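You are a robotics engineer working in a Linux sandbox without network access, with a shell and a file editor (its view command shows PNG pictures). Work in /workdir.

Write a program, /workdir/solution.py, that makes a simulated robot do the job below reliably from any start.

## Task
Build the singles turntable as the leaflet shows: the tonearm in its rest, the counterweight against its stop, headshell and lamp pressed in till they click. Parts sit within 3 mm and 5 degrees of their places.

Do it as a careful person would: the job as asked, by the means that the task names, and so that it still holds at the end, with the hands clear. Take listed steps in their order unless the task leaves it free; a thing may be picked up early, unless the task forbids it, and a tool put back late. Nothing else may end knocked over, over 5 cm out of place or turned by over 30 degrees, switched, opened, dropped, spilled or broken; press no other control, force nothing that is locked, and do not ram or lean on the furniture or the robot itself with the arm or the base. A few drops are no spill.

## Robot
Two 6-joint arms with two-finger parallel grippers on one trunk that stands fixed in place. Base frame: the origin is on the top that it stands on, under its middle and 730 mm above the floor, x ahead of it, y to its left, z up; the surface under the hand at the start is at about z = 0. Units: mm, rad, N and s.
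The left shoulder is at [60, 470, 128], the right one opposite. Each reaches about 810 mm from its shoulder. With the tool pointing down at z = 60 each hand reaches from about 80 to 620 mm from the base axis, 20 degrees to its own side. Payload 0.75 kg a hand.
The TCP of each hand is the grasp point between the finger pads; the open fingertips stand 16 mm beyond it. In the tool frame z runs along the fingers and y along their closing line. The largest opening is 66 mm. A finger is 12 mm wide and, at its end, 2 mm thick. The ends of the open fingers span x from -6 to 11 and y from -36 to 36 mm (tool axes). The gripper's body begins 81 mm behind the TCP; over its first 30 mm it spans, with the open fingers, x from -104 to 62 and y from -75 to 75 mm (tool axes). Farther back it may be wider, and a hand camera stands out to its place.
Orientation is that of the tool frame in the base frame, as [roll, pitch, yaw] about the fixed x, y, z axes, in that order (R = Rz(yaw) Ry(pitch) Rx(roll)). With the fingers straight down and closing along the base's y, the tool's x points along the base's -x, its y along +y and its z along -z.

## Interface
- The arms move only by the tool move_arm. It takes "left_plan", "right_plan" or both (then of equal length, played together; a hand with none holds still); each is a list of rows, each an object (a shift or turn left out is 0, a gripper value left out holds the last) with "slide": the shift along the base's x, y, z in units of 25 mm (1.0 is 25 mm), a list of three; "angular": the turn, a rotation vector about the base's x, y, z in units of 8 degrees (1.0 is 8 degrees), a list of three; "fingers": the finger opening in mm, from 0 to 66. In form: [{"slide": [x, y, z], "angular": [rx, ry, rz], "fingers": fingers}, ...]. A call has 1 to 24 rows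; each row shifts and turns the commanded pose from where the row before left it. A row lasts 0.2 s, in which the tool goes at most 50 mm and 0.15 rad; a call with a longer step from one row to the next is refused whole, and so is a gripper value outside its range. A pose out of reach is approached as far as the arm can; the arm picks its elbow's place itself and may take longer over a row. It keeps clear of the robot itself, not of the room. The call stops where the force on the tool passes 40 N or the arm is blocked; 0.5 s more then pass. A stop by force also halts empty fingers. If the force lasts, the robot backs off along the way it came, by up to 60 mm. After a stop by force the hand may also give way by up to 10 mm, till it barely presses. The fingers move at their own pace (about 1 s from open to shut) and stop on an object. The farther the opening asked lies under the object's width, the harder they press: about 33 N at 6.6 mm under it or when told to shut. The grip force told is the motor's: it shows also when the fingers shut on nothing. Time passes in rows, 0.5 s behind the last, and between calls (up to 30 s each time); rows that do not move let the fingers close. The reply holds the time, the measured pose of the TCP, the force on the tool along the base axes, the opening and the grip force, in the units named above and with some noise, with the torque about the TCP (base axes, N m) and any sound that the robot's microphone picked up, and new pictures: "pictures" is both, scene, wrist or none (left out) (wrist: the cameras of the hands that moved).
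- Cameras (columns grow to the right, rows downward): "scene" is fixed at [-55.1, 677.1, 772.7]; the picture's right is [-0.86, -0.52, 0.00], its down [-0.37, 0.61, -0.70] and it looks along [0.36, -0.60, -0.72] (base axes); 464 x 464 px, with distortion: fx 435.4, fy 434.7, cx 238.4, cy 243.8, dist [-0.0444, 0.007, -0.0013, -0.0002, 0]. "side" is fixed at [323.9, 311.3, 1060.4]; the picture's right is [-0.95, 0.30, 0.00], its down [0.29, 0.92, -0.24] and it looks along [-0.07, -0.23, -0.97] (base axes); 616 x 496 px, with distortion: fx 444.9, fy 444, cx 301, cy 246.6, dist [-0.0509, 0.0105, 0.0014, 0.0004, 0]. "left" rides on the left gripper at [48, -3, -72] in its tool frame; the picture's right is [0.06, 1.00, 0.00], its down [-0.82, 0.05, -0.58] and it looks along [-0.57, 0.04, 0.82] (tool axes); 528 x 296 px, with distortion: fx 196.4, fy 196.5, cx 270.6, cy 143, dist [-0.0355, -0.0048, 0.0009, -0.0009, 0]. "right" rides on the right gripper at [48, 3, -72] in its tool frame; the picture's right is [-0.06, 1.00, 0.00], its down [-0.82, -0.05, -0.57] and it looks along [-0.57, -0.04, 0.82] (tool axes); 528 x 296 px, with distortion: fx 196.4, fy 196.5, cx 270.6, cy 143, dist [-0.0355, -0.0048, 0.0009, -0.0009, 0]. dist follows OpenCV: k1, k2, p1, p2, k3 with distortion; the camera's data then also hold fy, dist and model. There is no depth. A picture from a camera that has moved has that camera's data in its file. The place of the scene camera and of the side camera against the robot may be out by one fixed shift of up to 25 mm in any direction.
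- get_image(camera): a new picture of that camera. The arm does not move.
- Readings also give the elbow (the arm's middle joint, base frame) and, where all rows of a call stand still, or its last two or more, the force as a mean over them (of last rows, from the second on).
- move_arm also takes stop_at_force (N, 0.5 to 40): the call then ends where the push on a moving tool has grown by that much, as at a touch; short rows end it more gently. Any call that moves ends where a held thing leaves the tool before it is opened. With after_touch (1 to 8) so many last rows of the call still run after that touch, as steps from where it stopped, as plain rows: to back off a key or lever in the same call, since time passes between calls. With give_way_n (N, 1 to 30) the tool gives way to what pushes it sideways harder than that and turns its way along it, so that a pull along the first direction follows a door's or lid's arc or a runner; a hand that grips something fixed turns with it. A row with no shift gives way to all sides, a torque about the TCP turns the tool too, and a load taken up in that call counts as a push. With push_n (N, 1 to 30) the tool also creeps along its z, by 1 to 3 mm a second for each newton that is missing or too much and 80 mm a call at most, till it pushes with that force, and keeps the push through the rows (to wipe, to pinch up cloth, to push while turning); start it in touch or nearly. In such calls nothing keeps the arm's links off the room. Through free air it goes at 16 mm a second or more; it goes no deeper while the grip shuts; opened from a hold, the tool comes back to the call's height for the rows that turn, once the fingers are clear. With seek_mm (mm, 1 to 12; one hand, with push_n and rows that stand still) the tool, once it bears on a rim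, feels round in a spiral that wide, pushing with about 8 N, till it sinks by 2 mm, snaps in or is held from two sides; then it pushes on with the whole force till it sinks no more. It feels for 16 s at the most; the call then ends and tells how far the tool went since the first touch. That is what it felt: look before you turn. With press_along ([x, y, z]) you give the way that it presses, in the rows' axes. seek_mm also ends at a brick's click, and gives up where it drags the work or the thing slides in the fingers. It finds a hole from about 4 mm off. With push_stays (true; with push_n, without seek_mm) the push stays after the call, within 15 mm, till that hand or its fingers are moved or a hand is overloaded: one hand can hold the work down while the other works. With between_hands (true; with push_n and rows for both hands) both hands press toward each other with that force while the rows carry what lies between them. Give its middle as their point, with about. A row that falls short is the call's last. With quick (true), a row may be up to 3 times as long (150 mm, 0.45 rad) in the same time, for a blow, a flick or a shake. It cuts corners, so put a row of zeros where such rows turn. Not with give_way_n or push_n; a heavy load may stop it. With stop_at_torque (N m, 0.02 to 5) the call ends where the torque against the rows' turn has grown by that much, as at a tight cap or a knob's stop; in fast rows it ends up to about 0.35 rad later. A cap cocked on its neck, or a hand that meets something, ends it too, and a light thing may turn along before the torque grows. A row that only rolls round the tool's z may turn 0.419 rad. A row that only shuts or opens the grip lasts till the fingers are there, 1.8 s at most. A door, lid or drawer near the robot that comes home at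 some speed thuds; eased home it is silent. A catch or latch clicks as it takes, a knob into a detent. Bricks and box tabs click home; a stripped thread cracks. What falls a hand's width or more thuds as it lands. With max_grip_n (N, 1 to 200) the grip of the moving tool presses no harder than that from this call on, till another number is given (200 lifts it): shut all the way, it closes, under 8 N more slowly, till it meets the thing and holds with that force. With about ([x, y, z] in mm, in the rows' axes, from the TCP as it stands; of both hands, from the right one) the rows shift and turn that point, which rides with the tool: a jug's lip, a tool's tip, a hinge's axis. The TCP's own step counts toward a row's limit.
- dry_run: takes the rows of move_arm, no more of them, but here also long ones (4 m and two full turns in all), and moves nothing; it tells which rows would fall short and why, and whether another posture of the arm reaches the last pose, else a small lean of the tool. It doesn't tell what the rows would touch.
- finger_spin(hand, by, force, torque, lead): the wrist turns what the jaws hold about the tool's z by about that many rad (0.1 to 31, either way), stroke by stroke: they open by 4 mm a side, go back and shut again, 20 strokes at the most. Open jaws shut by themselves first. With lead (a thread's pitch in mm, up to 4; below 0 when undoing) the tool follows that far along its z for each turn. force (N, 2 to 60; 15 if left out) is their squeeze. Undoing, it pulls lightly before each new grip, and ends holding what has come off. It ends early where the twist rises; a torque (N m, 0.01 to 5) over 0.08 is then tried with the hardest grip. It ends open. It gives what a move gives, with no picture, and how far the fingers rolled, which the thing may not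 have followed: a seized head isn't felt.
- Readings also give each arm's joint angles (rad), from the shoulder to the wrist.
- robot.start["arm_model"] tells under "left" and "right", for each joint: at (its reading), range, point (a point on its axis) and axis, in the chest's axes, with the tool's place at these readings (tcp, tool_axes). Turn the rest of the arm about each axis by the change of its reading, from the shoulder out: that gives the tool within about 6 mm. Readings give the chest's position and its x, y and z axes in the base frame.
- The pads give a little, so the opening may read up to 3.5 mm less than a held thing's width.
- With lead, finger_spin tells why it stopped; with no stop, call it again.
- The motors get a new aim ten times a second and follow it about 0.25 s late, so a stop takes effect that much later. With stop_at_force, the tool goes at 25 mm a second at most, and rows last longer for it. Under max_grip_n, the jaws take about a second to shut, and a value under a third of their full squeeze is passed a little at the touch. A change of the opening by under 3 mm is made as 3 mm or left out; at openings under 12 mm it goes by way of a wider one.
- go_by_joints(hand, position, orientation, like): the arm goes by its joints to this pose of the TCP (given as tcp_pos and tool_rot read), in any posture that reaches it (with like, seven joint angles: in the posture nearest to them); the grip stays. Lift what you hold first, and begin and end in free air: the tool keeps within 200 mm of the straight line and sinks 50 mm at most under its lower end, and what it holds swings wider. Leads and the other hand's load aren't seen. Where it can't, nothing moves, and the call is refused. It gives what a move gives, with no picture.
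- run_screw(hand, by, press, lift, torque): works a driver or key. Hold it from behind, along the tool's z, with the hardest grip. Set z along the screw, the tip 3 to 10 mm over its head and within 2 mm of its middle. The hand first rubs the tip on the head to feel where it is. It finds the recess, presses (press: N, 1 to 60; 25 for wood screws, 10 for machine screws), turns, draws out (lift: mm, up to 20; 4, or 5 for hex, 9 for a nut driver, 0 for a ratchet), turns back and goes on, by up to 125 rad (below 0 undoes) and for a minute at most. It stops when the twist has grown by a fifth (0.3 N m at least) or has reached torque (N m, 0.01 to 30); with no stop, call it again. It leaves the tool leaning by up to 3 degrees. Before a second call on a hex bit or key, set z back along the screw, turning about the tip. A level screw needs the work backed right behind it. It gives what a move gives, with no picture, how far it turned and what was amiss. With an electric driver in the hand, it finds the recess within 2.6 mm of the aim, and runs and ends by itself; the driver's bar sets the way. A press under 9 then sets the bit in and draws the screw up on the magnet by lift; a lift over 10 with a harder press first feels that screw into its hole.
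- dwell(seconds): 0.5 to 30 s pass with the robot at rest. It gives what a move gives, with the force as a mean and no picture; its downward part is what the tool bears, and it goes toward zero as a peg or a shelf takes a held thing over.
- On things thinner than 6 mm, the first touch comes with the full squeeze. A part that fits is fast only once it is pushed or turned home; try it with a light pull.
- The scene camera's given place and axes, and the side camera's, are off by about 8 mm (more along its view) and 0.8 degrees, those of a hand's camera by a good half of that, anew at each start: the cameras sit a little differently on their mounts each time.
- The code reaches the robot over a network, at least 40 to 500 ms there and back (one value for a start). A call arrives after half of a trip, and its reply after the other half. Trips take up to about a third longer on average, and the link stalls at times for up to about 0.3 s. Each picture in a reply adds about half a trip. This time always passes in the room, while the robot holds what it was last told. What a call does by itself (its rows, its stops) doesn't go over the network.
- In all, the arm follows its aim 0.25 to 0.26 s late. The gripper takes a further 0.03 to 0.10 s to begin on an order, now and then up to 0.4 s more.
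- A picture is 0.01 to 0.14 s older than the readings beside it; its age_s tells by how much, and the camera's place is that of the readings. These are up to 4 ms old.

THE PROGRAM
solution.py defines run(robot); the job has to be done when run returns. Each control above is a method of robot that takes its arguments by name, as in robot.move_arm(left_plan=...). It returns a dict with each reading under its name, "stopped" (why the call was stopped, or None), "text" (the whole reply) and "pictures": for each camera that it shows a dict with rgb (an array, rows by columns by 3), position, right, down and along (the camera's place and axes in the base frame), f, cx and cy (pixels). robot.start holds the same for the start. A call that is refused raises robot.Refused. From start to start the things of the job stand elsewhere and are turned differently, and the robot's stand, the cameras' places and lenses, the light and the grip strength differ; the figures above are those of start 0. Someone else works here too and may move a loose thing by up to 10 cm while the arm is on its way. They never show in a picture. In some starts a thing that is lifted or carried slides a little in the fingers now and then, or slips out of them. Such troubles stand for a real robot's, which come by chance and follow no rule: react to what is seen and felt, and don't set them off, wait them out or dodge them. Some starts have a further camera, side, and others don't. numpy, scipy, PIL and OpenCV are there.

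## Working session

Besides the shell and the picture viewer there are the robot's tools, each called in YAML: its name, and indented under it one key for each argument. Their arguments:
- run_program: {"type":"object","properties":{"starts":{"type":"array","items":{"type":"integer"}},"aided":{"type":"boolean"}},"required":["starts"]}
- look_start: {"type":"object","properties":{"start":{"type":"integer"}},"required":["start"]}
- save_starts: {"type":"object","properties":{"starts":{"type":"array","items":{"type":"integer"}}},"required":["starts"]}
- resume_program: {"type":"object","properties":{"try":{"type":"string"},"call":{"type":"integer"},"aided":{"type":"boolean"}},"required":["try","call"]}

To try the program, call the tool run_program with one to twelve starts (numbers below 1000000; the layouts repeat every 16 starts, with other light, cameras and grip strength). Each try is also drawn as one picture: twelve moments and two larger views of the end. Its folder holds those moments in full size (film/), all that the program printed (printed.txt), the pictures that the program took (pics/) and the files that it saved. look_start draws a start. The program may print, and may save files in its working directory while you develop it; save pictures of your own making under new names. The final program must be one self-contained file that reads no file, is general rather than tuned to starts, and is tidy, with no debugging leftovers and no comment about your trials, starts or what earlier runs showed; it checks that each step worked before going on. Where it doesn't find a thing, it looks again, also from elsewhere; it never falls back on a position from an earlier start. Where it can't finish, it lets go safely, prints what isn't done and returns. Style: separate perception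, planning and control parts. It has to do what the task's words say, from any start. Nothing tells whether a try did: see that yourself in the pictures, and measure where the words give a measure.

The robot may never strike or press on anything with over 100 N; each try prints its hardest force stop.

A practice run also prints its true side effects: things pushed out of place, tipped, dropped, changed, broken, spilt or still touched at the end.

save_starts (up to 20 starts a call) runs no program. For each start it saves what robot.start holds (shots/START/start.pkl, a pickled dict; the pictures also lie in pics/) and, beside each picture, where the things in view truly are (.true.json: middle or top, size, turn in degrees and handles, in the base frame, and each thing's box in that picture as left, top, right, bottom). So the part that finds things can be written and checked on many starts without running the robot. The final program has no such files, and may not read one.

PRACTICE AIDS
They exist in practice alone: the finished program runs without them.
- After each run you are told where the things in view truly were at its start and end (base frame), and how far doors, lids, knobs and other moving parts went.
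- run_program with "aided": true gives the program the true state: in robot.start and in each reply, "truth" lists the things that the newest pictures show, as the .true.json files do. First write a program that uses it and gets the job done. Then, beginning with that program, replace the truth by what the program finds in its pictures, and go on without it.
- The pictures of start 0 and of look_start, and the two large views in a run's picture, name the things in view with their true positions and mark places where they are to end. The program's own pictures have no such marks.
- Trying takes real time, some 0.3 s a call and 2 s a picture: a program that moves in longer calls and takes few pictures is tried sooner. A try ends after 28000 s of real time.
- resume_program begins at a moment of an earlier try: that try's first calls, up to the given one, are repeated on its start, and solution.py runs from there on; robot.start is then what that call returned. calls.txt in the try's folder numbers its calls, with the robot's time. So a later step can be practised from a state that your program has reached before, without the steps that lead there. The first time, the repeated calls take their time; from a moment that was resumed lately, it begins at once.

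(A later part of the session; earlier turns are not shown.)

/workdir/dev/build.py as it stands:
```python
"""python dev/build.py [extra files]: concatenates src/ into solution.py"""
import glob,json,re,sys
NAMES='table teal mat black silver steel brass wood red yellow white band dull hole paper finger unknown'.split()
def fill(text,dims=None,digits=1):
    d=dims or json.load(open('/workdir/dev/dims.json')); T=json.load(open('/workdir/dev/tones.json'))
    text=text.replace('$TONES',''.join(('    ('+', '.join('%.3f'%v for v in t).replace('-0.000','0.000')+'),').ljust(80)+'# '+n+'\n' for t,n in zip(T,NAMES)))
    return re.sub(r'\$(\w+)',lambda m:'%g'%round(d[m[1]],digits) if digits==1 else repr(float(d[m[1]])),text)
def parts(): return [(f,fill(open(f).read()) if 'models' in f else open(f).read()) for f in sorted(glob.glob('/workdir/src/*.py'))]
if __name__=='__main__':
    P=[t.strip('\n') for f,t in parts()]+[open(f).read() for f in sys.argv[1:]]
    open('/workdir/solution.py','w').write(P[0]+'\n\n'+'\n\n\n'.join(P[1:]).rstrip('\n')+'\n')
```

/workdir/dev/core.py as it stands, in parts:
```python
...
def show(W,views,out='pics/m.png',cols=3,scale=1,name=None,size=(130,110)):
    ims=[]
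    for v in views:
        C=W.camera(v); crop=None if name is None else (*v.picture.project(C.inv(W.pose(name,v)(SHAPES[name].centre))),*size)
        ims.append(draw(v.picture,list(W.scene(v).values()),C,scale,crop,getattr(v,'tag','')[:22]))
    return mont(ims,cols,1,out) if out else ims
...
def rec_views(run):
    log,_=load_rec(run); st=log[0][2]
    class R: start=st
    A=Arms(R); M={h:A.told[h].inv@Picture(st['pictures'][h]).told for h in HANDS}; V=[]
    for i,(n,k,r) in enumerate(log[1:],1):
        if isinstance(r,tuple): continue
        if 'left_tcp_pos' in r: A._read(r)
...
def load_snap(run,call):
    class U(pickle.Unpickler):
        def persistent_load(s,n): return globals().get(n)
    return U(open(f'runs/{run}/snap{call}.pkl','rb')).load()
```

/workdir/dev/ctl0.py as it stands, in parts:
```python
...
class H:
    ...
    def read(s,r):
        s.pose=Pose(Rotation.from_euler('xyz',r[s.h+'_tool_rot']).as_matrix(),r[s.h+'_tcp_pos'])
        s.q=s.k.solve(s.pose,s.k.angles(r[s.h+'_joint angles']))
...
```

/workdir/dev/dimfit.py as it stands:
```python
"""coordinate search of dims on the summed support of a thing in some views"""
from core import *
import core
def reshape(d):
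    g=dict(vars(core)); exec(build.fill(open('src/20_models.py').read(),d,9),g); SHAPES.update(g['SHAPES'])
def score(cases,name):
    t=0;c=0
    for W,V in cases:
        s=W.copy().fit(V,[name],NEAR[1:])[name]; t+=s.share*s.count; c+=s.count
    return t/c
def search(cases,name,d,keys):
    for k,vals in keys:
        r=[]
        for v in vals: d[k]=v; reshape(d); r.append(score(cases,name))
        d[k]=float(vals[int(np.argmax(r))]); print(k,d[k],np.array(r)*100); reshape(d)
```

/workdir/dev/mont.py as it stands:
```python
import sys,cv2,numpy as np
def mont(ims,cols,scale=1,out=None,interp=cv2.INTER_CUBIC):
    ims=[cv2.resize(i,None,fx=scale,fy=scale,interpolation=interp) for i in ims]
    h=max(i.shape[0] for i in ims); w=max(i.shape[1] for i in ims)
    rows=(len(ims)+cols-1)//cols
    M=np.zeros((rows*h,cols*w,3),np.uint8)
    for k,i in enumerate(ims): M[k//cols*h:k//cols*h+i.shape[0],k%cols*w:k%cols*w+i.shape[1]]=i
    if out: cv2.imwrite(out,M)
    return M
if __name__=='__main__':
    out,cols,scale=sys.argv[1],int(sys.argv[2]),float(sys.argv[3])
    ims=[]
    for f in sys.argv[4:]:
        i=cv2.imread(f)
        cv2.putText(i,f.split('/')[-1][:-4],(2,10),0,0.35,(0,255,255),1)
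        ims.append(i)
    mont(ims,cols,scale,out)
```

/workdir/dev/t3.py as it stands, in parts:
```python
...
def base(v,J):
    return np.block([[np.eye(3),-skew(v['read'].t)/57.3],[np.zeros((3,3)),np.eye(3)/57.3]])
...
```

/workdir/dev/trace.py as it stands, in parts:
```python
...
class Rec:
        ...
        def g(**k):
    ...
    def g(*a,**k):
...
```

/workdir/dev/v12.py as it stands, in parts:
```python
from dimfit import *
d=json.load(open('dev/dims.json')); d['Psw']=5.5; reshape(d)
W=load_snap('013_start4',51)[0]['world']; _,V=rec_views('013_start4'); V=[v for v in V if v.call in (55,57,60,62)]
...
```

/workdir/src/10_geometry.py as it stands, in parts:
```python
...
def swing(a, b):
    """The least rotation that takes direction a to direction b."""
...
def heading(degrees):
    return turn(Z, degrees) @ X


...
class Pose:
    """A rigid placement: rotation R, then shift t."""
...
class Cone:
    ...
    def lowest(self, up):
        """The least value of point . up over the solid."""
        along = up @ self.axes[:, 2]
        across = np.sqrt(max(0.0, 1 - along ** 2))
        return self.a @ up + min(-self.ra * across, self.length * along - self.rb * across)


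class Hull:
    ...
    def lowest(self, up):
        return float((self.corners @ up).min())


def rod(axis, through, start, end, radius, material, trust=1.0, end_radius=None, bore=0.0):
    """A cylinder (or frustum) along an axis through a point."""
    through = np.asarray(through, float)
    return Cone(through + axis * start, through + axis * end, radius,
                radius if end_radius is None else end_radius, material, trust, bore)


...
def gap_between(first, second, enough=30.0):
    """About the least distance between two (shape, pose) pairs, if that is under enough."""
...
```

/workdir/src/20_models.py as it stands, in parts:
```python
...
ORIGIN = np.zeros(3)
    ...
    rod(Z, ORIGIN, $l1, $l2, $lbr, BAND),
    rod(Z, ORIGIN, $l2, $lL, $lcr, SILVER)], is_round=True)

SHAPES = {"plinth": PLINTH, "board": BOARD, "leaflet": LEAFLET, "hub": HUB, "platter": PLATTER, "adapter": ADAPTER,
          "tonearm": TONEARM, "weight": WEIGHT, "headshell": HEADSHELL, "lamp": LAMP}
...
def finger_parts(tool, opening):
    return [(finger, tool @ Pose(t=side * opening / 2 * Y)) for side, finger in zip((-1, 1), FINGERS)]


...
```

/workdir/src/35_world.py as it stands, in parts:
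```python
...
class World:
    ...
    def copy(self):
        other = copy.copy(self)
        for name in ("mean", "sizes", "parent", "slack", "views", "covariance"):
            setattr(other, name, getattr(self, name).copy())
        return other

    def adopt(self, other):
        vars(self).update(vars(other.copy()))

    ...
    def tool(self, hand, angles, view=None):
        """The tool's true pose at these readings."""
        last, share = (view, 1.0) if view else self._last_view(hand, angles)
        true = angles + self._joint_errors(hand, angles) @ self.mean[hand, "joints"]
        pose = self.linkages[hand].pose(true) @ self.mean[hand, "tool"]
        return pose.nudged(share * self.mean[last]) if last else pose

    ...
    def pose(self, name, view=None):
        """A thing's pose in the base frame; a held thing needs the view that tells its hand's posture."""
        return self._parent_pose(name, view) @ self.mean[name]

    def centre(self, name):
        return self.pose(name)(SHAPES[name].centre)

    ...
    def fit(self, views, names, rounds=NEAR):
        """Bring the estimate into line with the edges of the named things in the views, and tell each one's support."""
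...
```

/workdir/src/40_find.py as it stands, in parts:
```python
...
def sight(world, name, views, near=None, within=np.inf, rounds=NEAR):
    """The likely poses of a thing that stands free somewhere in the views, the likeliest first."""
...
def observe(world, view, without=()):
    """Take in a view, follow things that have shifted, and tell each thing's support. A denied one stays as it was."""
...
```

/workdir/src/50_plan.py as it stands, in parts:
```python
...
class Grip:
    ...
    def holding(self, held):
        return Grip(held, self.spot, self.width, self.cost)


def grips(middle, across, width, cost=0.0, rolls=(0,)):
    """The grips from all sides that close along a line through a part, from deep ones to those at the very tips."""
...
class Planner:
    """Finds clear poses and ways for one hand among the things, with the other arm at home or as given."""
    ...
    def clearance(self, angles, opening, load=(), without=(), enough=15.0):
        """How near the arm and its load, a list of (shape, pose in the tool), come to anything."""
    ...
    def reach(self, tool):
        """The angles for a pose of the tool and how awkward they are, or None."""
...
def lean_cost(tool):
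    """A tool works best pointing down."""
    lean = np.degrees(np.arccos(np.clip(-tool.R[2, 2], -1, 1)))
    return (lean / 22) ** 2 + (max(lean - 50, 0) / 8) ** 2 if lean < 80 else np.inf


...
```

View /workdir/pics/m.png

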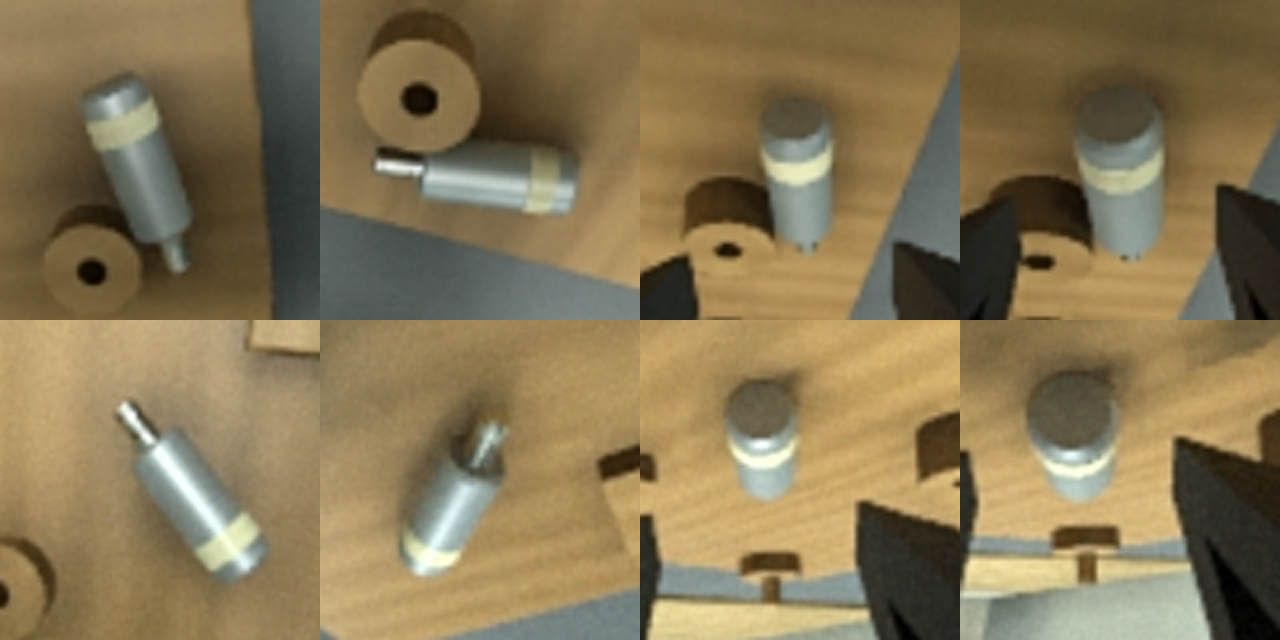

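```bash
cd /workdir && python - <<'E'
import json
s=open('src/20_models.py').read()
s=s.replace("""    rod(Z, ORIGIN, $l2, $lL, $lcr, SILVER)], is_round=True)""","""    rod(Z, ORIGIN, $l2, $l3, $lr, SILVER),
    rod(Z, ORIGIN, $l3, $lL, $lr, SILVER, 1.0, $lcr)], is_round=True)""")
open('src/20_models.py','w').write(s)
d=json.load(open('dev/dims.json')); d.update(lpr=2.4,l0=11.5,l1=35,l2=42,l3=45.5,lL=47,lcr=5.8,lr=7,lbr=7.3); json.dump(d,open('dev/dims.json','w'))
E
cat > dev/v15.py <<'E'
from dimfit import *
cases=[]
for run,snap,lo,hi,at in (('017_start2',270,271,281,284),('017_start4',246,247,257,260)):
    W=load_snap(run,snap)[0]['world']; _,V=rec_views(run); V=[v for v in V if lo<=v.call<=hi]
    for v in V: observe(W,v,['lamp'])
    f=sight(W,'lamp',V[:2],W.centre('lamp'),100); W.adopt(f[0].world)
    print(W.copy().fit(V,['lamp','board'])); W.fit(V,['board']); cases.append((W,V))
d=json.load(open('dev/dims.json'))
keys=[('lpr',[1.8,2.1,2.3,2.5,2.7]),('l0',[10.5,11,11.5,12,12.5]),('l1',[34,34.5,35,35.5,36]),('l2',[40.5,41,41.5,42,42.5]),('l3',[44,44.5,45,45.5,46]),('lL',[46.1,46.5,47,47.5]),('lcr',[5,5.4,5.8,6.2,6.6]),('lr',[6.7,6.9,7,7.2]),('lbr',[7,7.2,7.4,7.6])]
search(cases,'lamp',d,keys); search(cases,'lamp',d,keys[:7])
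json.dump(d,open('dev/dims_new.json','w'))
ims=[]
for W,V in cases: W.fit(V,['lamp']); print(W.centre('lamp')); ims+=show(W,V,None,scale=3.2,name='lamp',size=(100,100))
mont(ims,4,1,'pics/m.png')
E
export OMP_NUM_THREADS=1 OPENBLAS_NUM_THREADS=1; (time python dev/v15.py) 2>&1 | tail -26
```

```text
Traceback (most recent call last):
  File "/workdir/src/60_control.py", line 56, in relax
    self._read(self.robot.go_by_joints(hand=hand, position=pose.t.tolist(),
               ^^^^^^^^^^^^^^^^^^^^^^^
AttributeError: type object 'R' has no attribute 'go_by_joints'

During handling of the above exception, another exception occurred:

Traceback (most recent call last):
  File "/workdir/dev/v15.py", line 4, in <module>
    W=load_snap(run,snap)[0]['world']; _,V=rec_views(run); V=[v for v in V if lo<=v.call<=hi]
                                           ~~~~~~~~~^^^^^
  File "/workdir/dev/core.py", line 44, in rec_views
    A=Arms(R); M={h:A.told[h].inv@Picture(st['pictures'][h]).told for h in HANDS}; V=[]
  File "/workdir/src/60_control.py", line 21, in __init__
    self.relax(hand)
    ~~~~~~~~~~^^^^^^
  File "/workdir/src/60_control.py", line 59, in relax
    except self.robot.Refused:
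           ^^^^^^^^^^^^^^^^^^
AttributeError: type object 'R' has no attribute 'Refused'

real	0m1.004s
user	0m0.773s
sys	0m0.105s
```

```bash
cd /workdir && cat > dev/p3.py <<'E'
from core import *
S=load_snap('017_start4',219)[0]; W=S['world']; name='headshell'; g=S['motion'].grips['right'].holding(W.mean[name])
P=Planner(W,'right'); shape=SHAPES[name]
spot=P.linkage.base.t*[1,1,0]+330*heading(-20)
for side in (Z,-Z):
    R=swing(side,Z); pose=Pose(R, spot - R @ shape.centre * [1, 1, 0] - shape.lowest(R[2]) * Z); tool=pose@g.held.inv
    print(lean_cost(tool),P.reach(tool), min(gap_between(part,(shape,pose),4) for part in finger_parts(tool,36)), tool.t, shape.lowest(R[2]))
    if P.reach(tool): print(P.clearance(P.reach(tool)[0],36,without=[name]))
E
export OMP_NUM_THREADS=1 OPENBLAS_NUM_THREADS=1; python dev/p3.py; sed -n 190,306p src/10_geometry.py
```

```text
0.0018373237203033069 (array([-0.36,  0.14,  2.17,  0.05,  0.81, -0.42]), np.float64(0.013095447307531824)) 4.0 [ 365.52 -582.91   15.34] -14.6
-0.8547310633714247
inf None 4.0 [ 375.06 -582.91    5.86] -6.600000000000001
    def placed(self, pose):
        return Hull(pose(self.corners), self.material, self.trust)

    def at(self, keys):
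        """Edge points for rows of (corner, corner, share of the way)."""
        a, b = self.corners[keys[:, 0].astype(int)], self.corners[keys[:, 1].astype(int)]
        return a + (b - a) * keys[:, 2:]

    def outline(self, eye, spacing):
        keys, tangents = [], []
        for i, j in self.edges:
            edge = self.corners[j] - self.corners[i]
            count = max(1, int(np.linalg.norm(edge) / spacing))
            keys.append(np.c_[np.full(count, i), np.full(count, j), (np.arange(count) + 0.5) / count])
            tangents.append(np.tile(unit(edge), (count, 1)))
        return np.vstack(keys), np.vstack(tangents)

    def hit(self, eye, rays):
        slant = rays @ self.planes[:, :3].T
        slant[slant == 0] = 1e-12
        crossing = -(self.planes[:, :3] @ eye + self.planes[:, 3]) / slant
        entries = np.where(slant < 0, crossing, -np.inf)
        enter, leave = entries.max(1), np.where(slant > 0, crossing, np.inf).min(1)
        return np.where((enter <= leave) & (enter > 0), enter, np.inf), self.planes[entries.argmax(1), :3]

    def distance(self, points):
        return (points @ self.planes[:, :3].T + self.planes[:, 3]).max(1)

    def lowest(self, up):
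        return float((self.corners @ up).min())


def rod(axis, through, start, end, radius, material, trust=1.0, end_radius=None, bore=0.0):
    """A cylinder (or frustum) along an axis through a point."""
    through = np.asarray(through, float)
    return Cone(through + axis * start, through + axis * end, radius,
                radius if end_radius is None else end_radius, material, trust, bore)


def box(xs, ys, zs, material, trust=1.0):
    return Hull(list(itertools.product(xs, ys, zs)), material, trust)


class Shape:
    """A rigid thing made of solids. A round one is the same at every turn about its z axis."""

    SIDES = directions(80)

    def __init__(self, solids, is_round=False):
        self.solids, self.is_round = solids, is_round
        self.low = np.array([self.lowest(axis) for axis in np.eye(3)])
        self.high = -np.array([self.lowest(-axis) for axis in np.eye(3)])
        self.centre = (self.low + self.high) / 2
        self.reach = max(-self.lowest(-side) - side @ self.centre for side in self.SIDES)

    def lowest(self, up):
        return min(solid.lowest(up) for solid in self.solids)

    def distance(self, points):
        return np.min([solid.distance(points) for solid in self.solids], 0)

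    @cached_property
    def surface(self):
        """Rows of point, normal, material and area, spread over the outside."""
        rows = []
        for solid in self.solids:
            spacing = np.clip(solid.reach / 6, 2.2, 11)
            skin = spacing / 5
            low = np.array([solid.lowest(axis) for axis in np.eye(3)]) - skin
            size = np.array([-solid.lowest(-axis) for axis in np.eye(3)]) + skin - low
            points = low + size * scatter(int(size.prod() / (skin * spacing ** 2)), 3)
            distance = solid.distance(points)
            points, distance = (v[(distance > 0) & (distance < skin)] for v in (points, distance))
            normals = unit(np.stack([solid.distance(points + 0.01 * axis) - distance for axis in np.eye(3)], 1))
            points = points - normals * distance[:, None]
            outside = self.distance(points + 0.04 * normals) > 0.02
            rows.append(np.c_[points, normals, np.tile([solid.material, spacing ** 2], (len(points), 1))][outside])
        return np.vstack(rows)

    @cached_property
    def points(self):
        """Points on the faces and edges, to test for collisions."""
        edges = [solid.at(solid.outline(solid.centre, np.clip(solid.reach / 6, 3, 8))[0]) for solid in self.solids]
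        return np.vstack(edges + [self.surface[::3, :3]])

    @cached_property
    def spots(self):
        """Some surface rows of equal area, and from which of the SIDES each can be seen."""
        surface = self.surface[~np.isin(self.surface[:, 6], NONDESCRIPT)]
        area = np.cumsum(surface[:, 7])
        count = int(np.clip(6 * self.reach, 160, 420))
        spots = surface[np.searchsorted(area, (np.arange(count) + 0.5) / count * area[-1])]
        spots[:, 7] = area[-1] / count
        seen = []
        for side in self.SIDES:
            eye = self.centre + 3000 * side
            sight = spots[:, :3] + 0.3 * spots[:, 3:6] - eye
            depth = np.min([solid.hit(eye, unit(sight))[0] for solid in self.solids], 0)
            seen.append((depth > np.linalg.norm(sight, axis=1) - 1) | (spots[:, 3:6] @ side < 0.05))
        return spots, np.array(seen)


def gap_between(first, second, enough=30.0):
    """About the least distance between two (shape, pose) pairs, if that is under enough."""
    least = enough
    apart = np.linalg.norm(first[1](first[0].centre) - second[1](second[0].centre))
    if apart < first[0].reach + second[0].reach + enough:
        for (shape, pose), (other, other_pose) in ((first, second), (second, first)):
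            points = (pose.inv @ other_pose)(other.points)
            points = points[np.all((points > shape.low - least) & (points < shape.high + least), 1)]
            if len(points):
                least = min(least, shape.distance(points).min())
    return float(least)


def height_over_table(shape, pose):
    return pose.t[2] + shape.lowest(pose.R[2])
```

```bash
cd /workdir && python - <<'E'
s=open('dev/core.py').read()
s=s.replace("""    class R: start=st
""","""    class R:
        start=st; Refused=ValueError
        def go_by_joints(**k): raise ValueError
""")
open('dev/core.py','w').write(s)
E
export OMP_NUM_THREADS=1 OPENBLAS_NUM_THREADS=1; (time python dev/v15.py) 2>&1 | tail -26
```

```text
{'lamp': Support(share=np.float64(0.7138562783012619), count=np.float64(310.79)), 'board': Support(share=np.float64(0.7971255706396949), count=np.float64(504.69000000000005))}
{'lamp': Support(share=np.float64(0.6996479048648305), count=np.float64(304.03)), 'board': Support(share=np.float64(0.7332572537950832), count=np.float64(546.645))}
lpr 2.1 [70.65 70.83 70.83 70.55 70.59]
l0 12.0 [70.22 70.59 70.83 70.87 70.04]
l1 35.0 [68.53 70.27 70.87 70.44 69.96]
l2 41.5 [70.62 71.28 71.48 70.87 69.6 ]
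l3 45.0 [71.85 71.77 72.13 71.48 71.86]
lL 47.5 [69.7  70.71 72.13 72.16]
lcr 6.6 [69.89 70.95 72.16 72.79 73.34]
lr 7.2 [70.74 72.62 73.34 73.8 ]
lbr 7.4 [73.12 73.59 73.63 72.4 ]
lpr 2.1 [73.57 73.63 73.51 73.26 72.93]
l0 12.0 [72.8  73.46 73.46 73.63 73.01]
l1 35.0 [71.4  72.93 73.63 73.57 73.02]
l2 41.5 [71.57 73.08 73.63 73.33 72.22]
l3 45.0 [73.53 73.61 73.63 73.43 73.36]
lL 47.0 [72.51 73.62 73.95 73.63]
lcr 6.6 [70.06 70.72 72.53 73.4  73.95]
[ 267.22 -311.68   23.64]
[ 293.28 -250.03   25.18]

real	0m31.551s
user	0m29.867s
sys	0m1.146s
```

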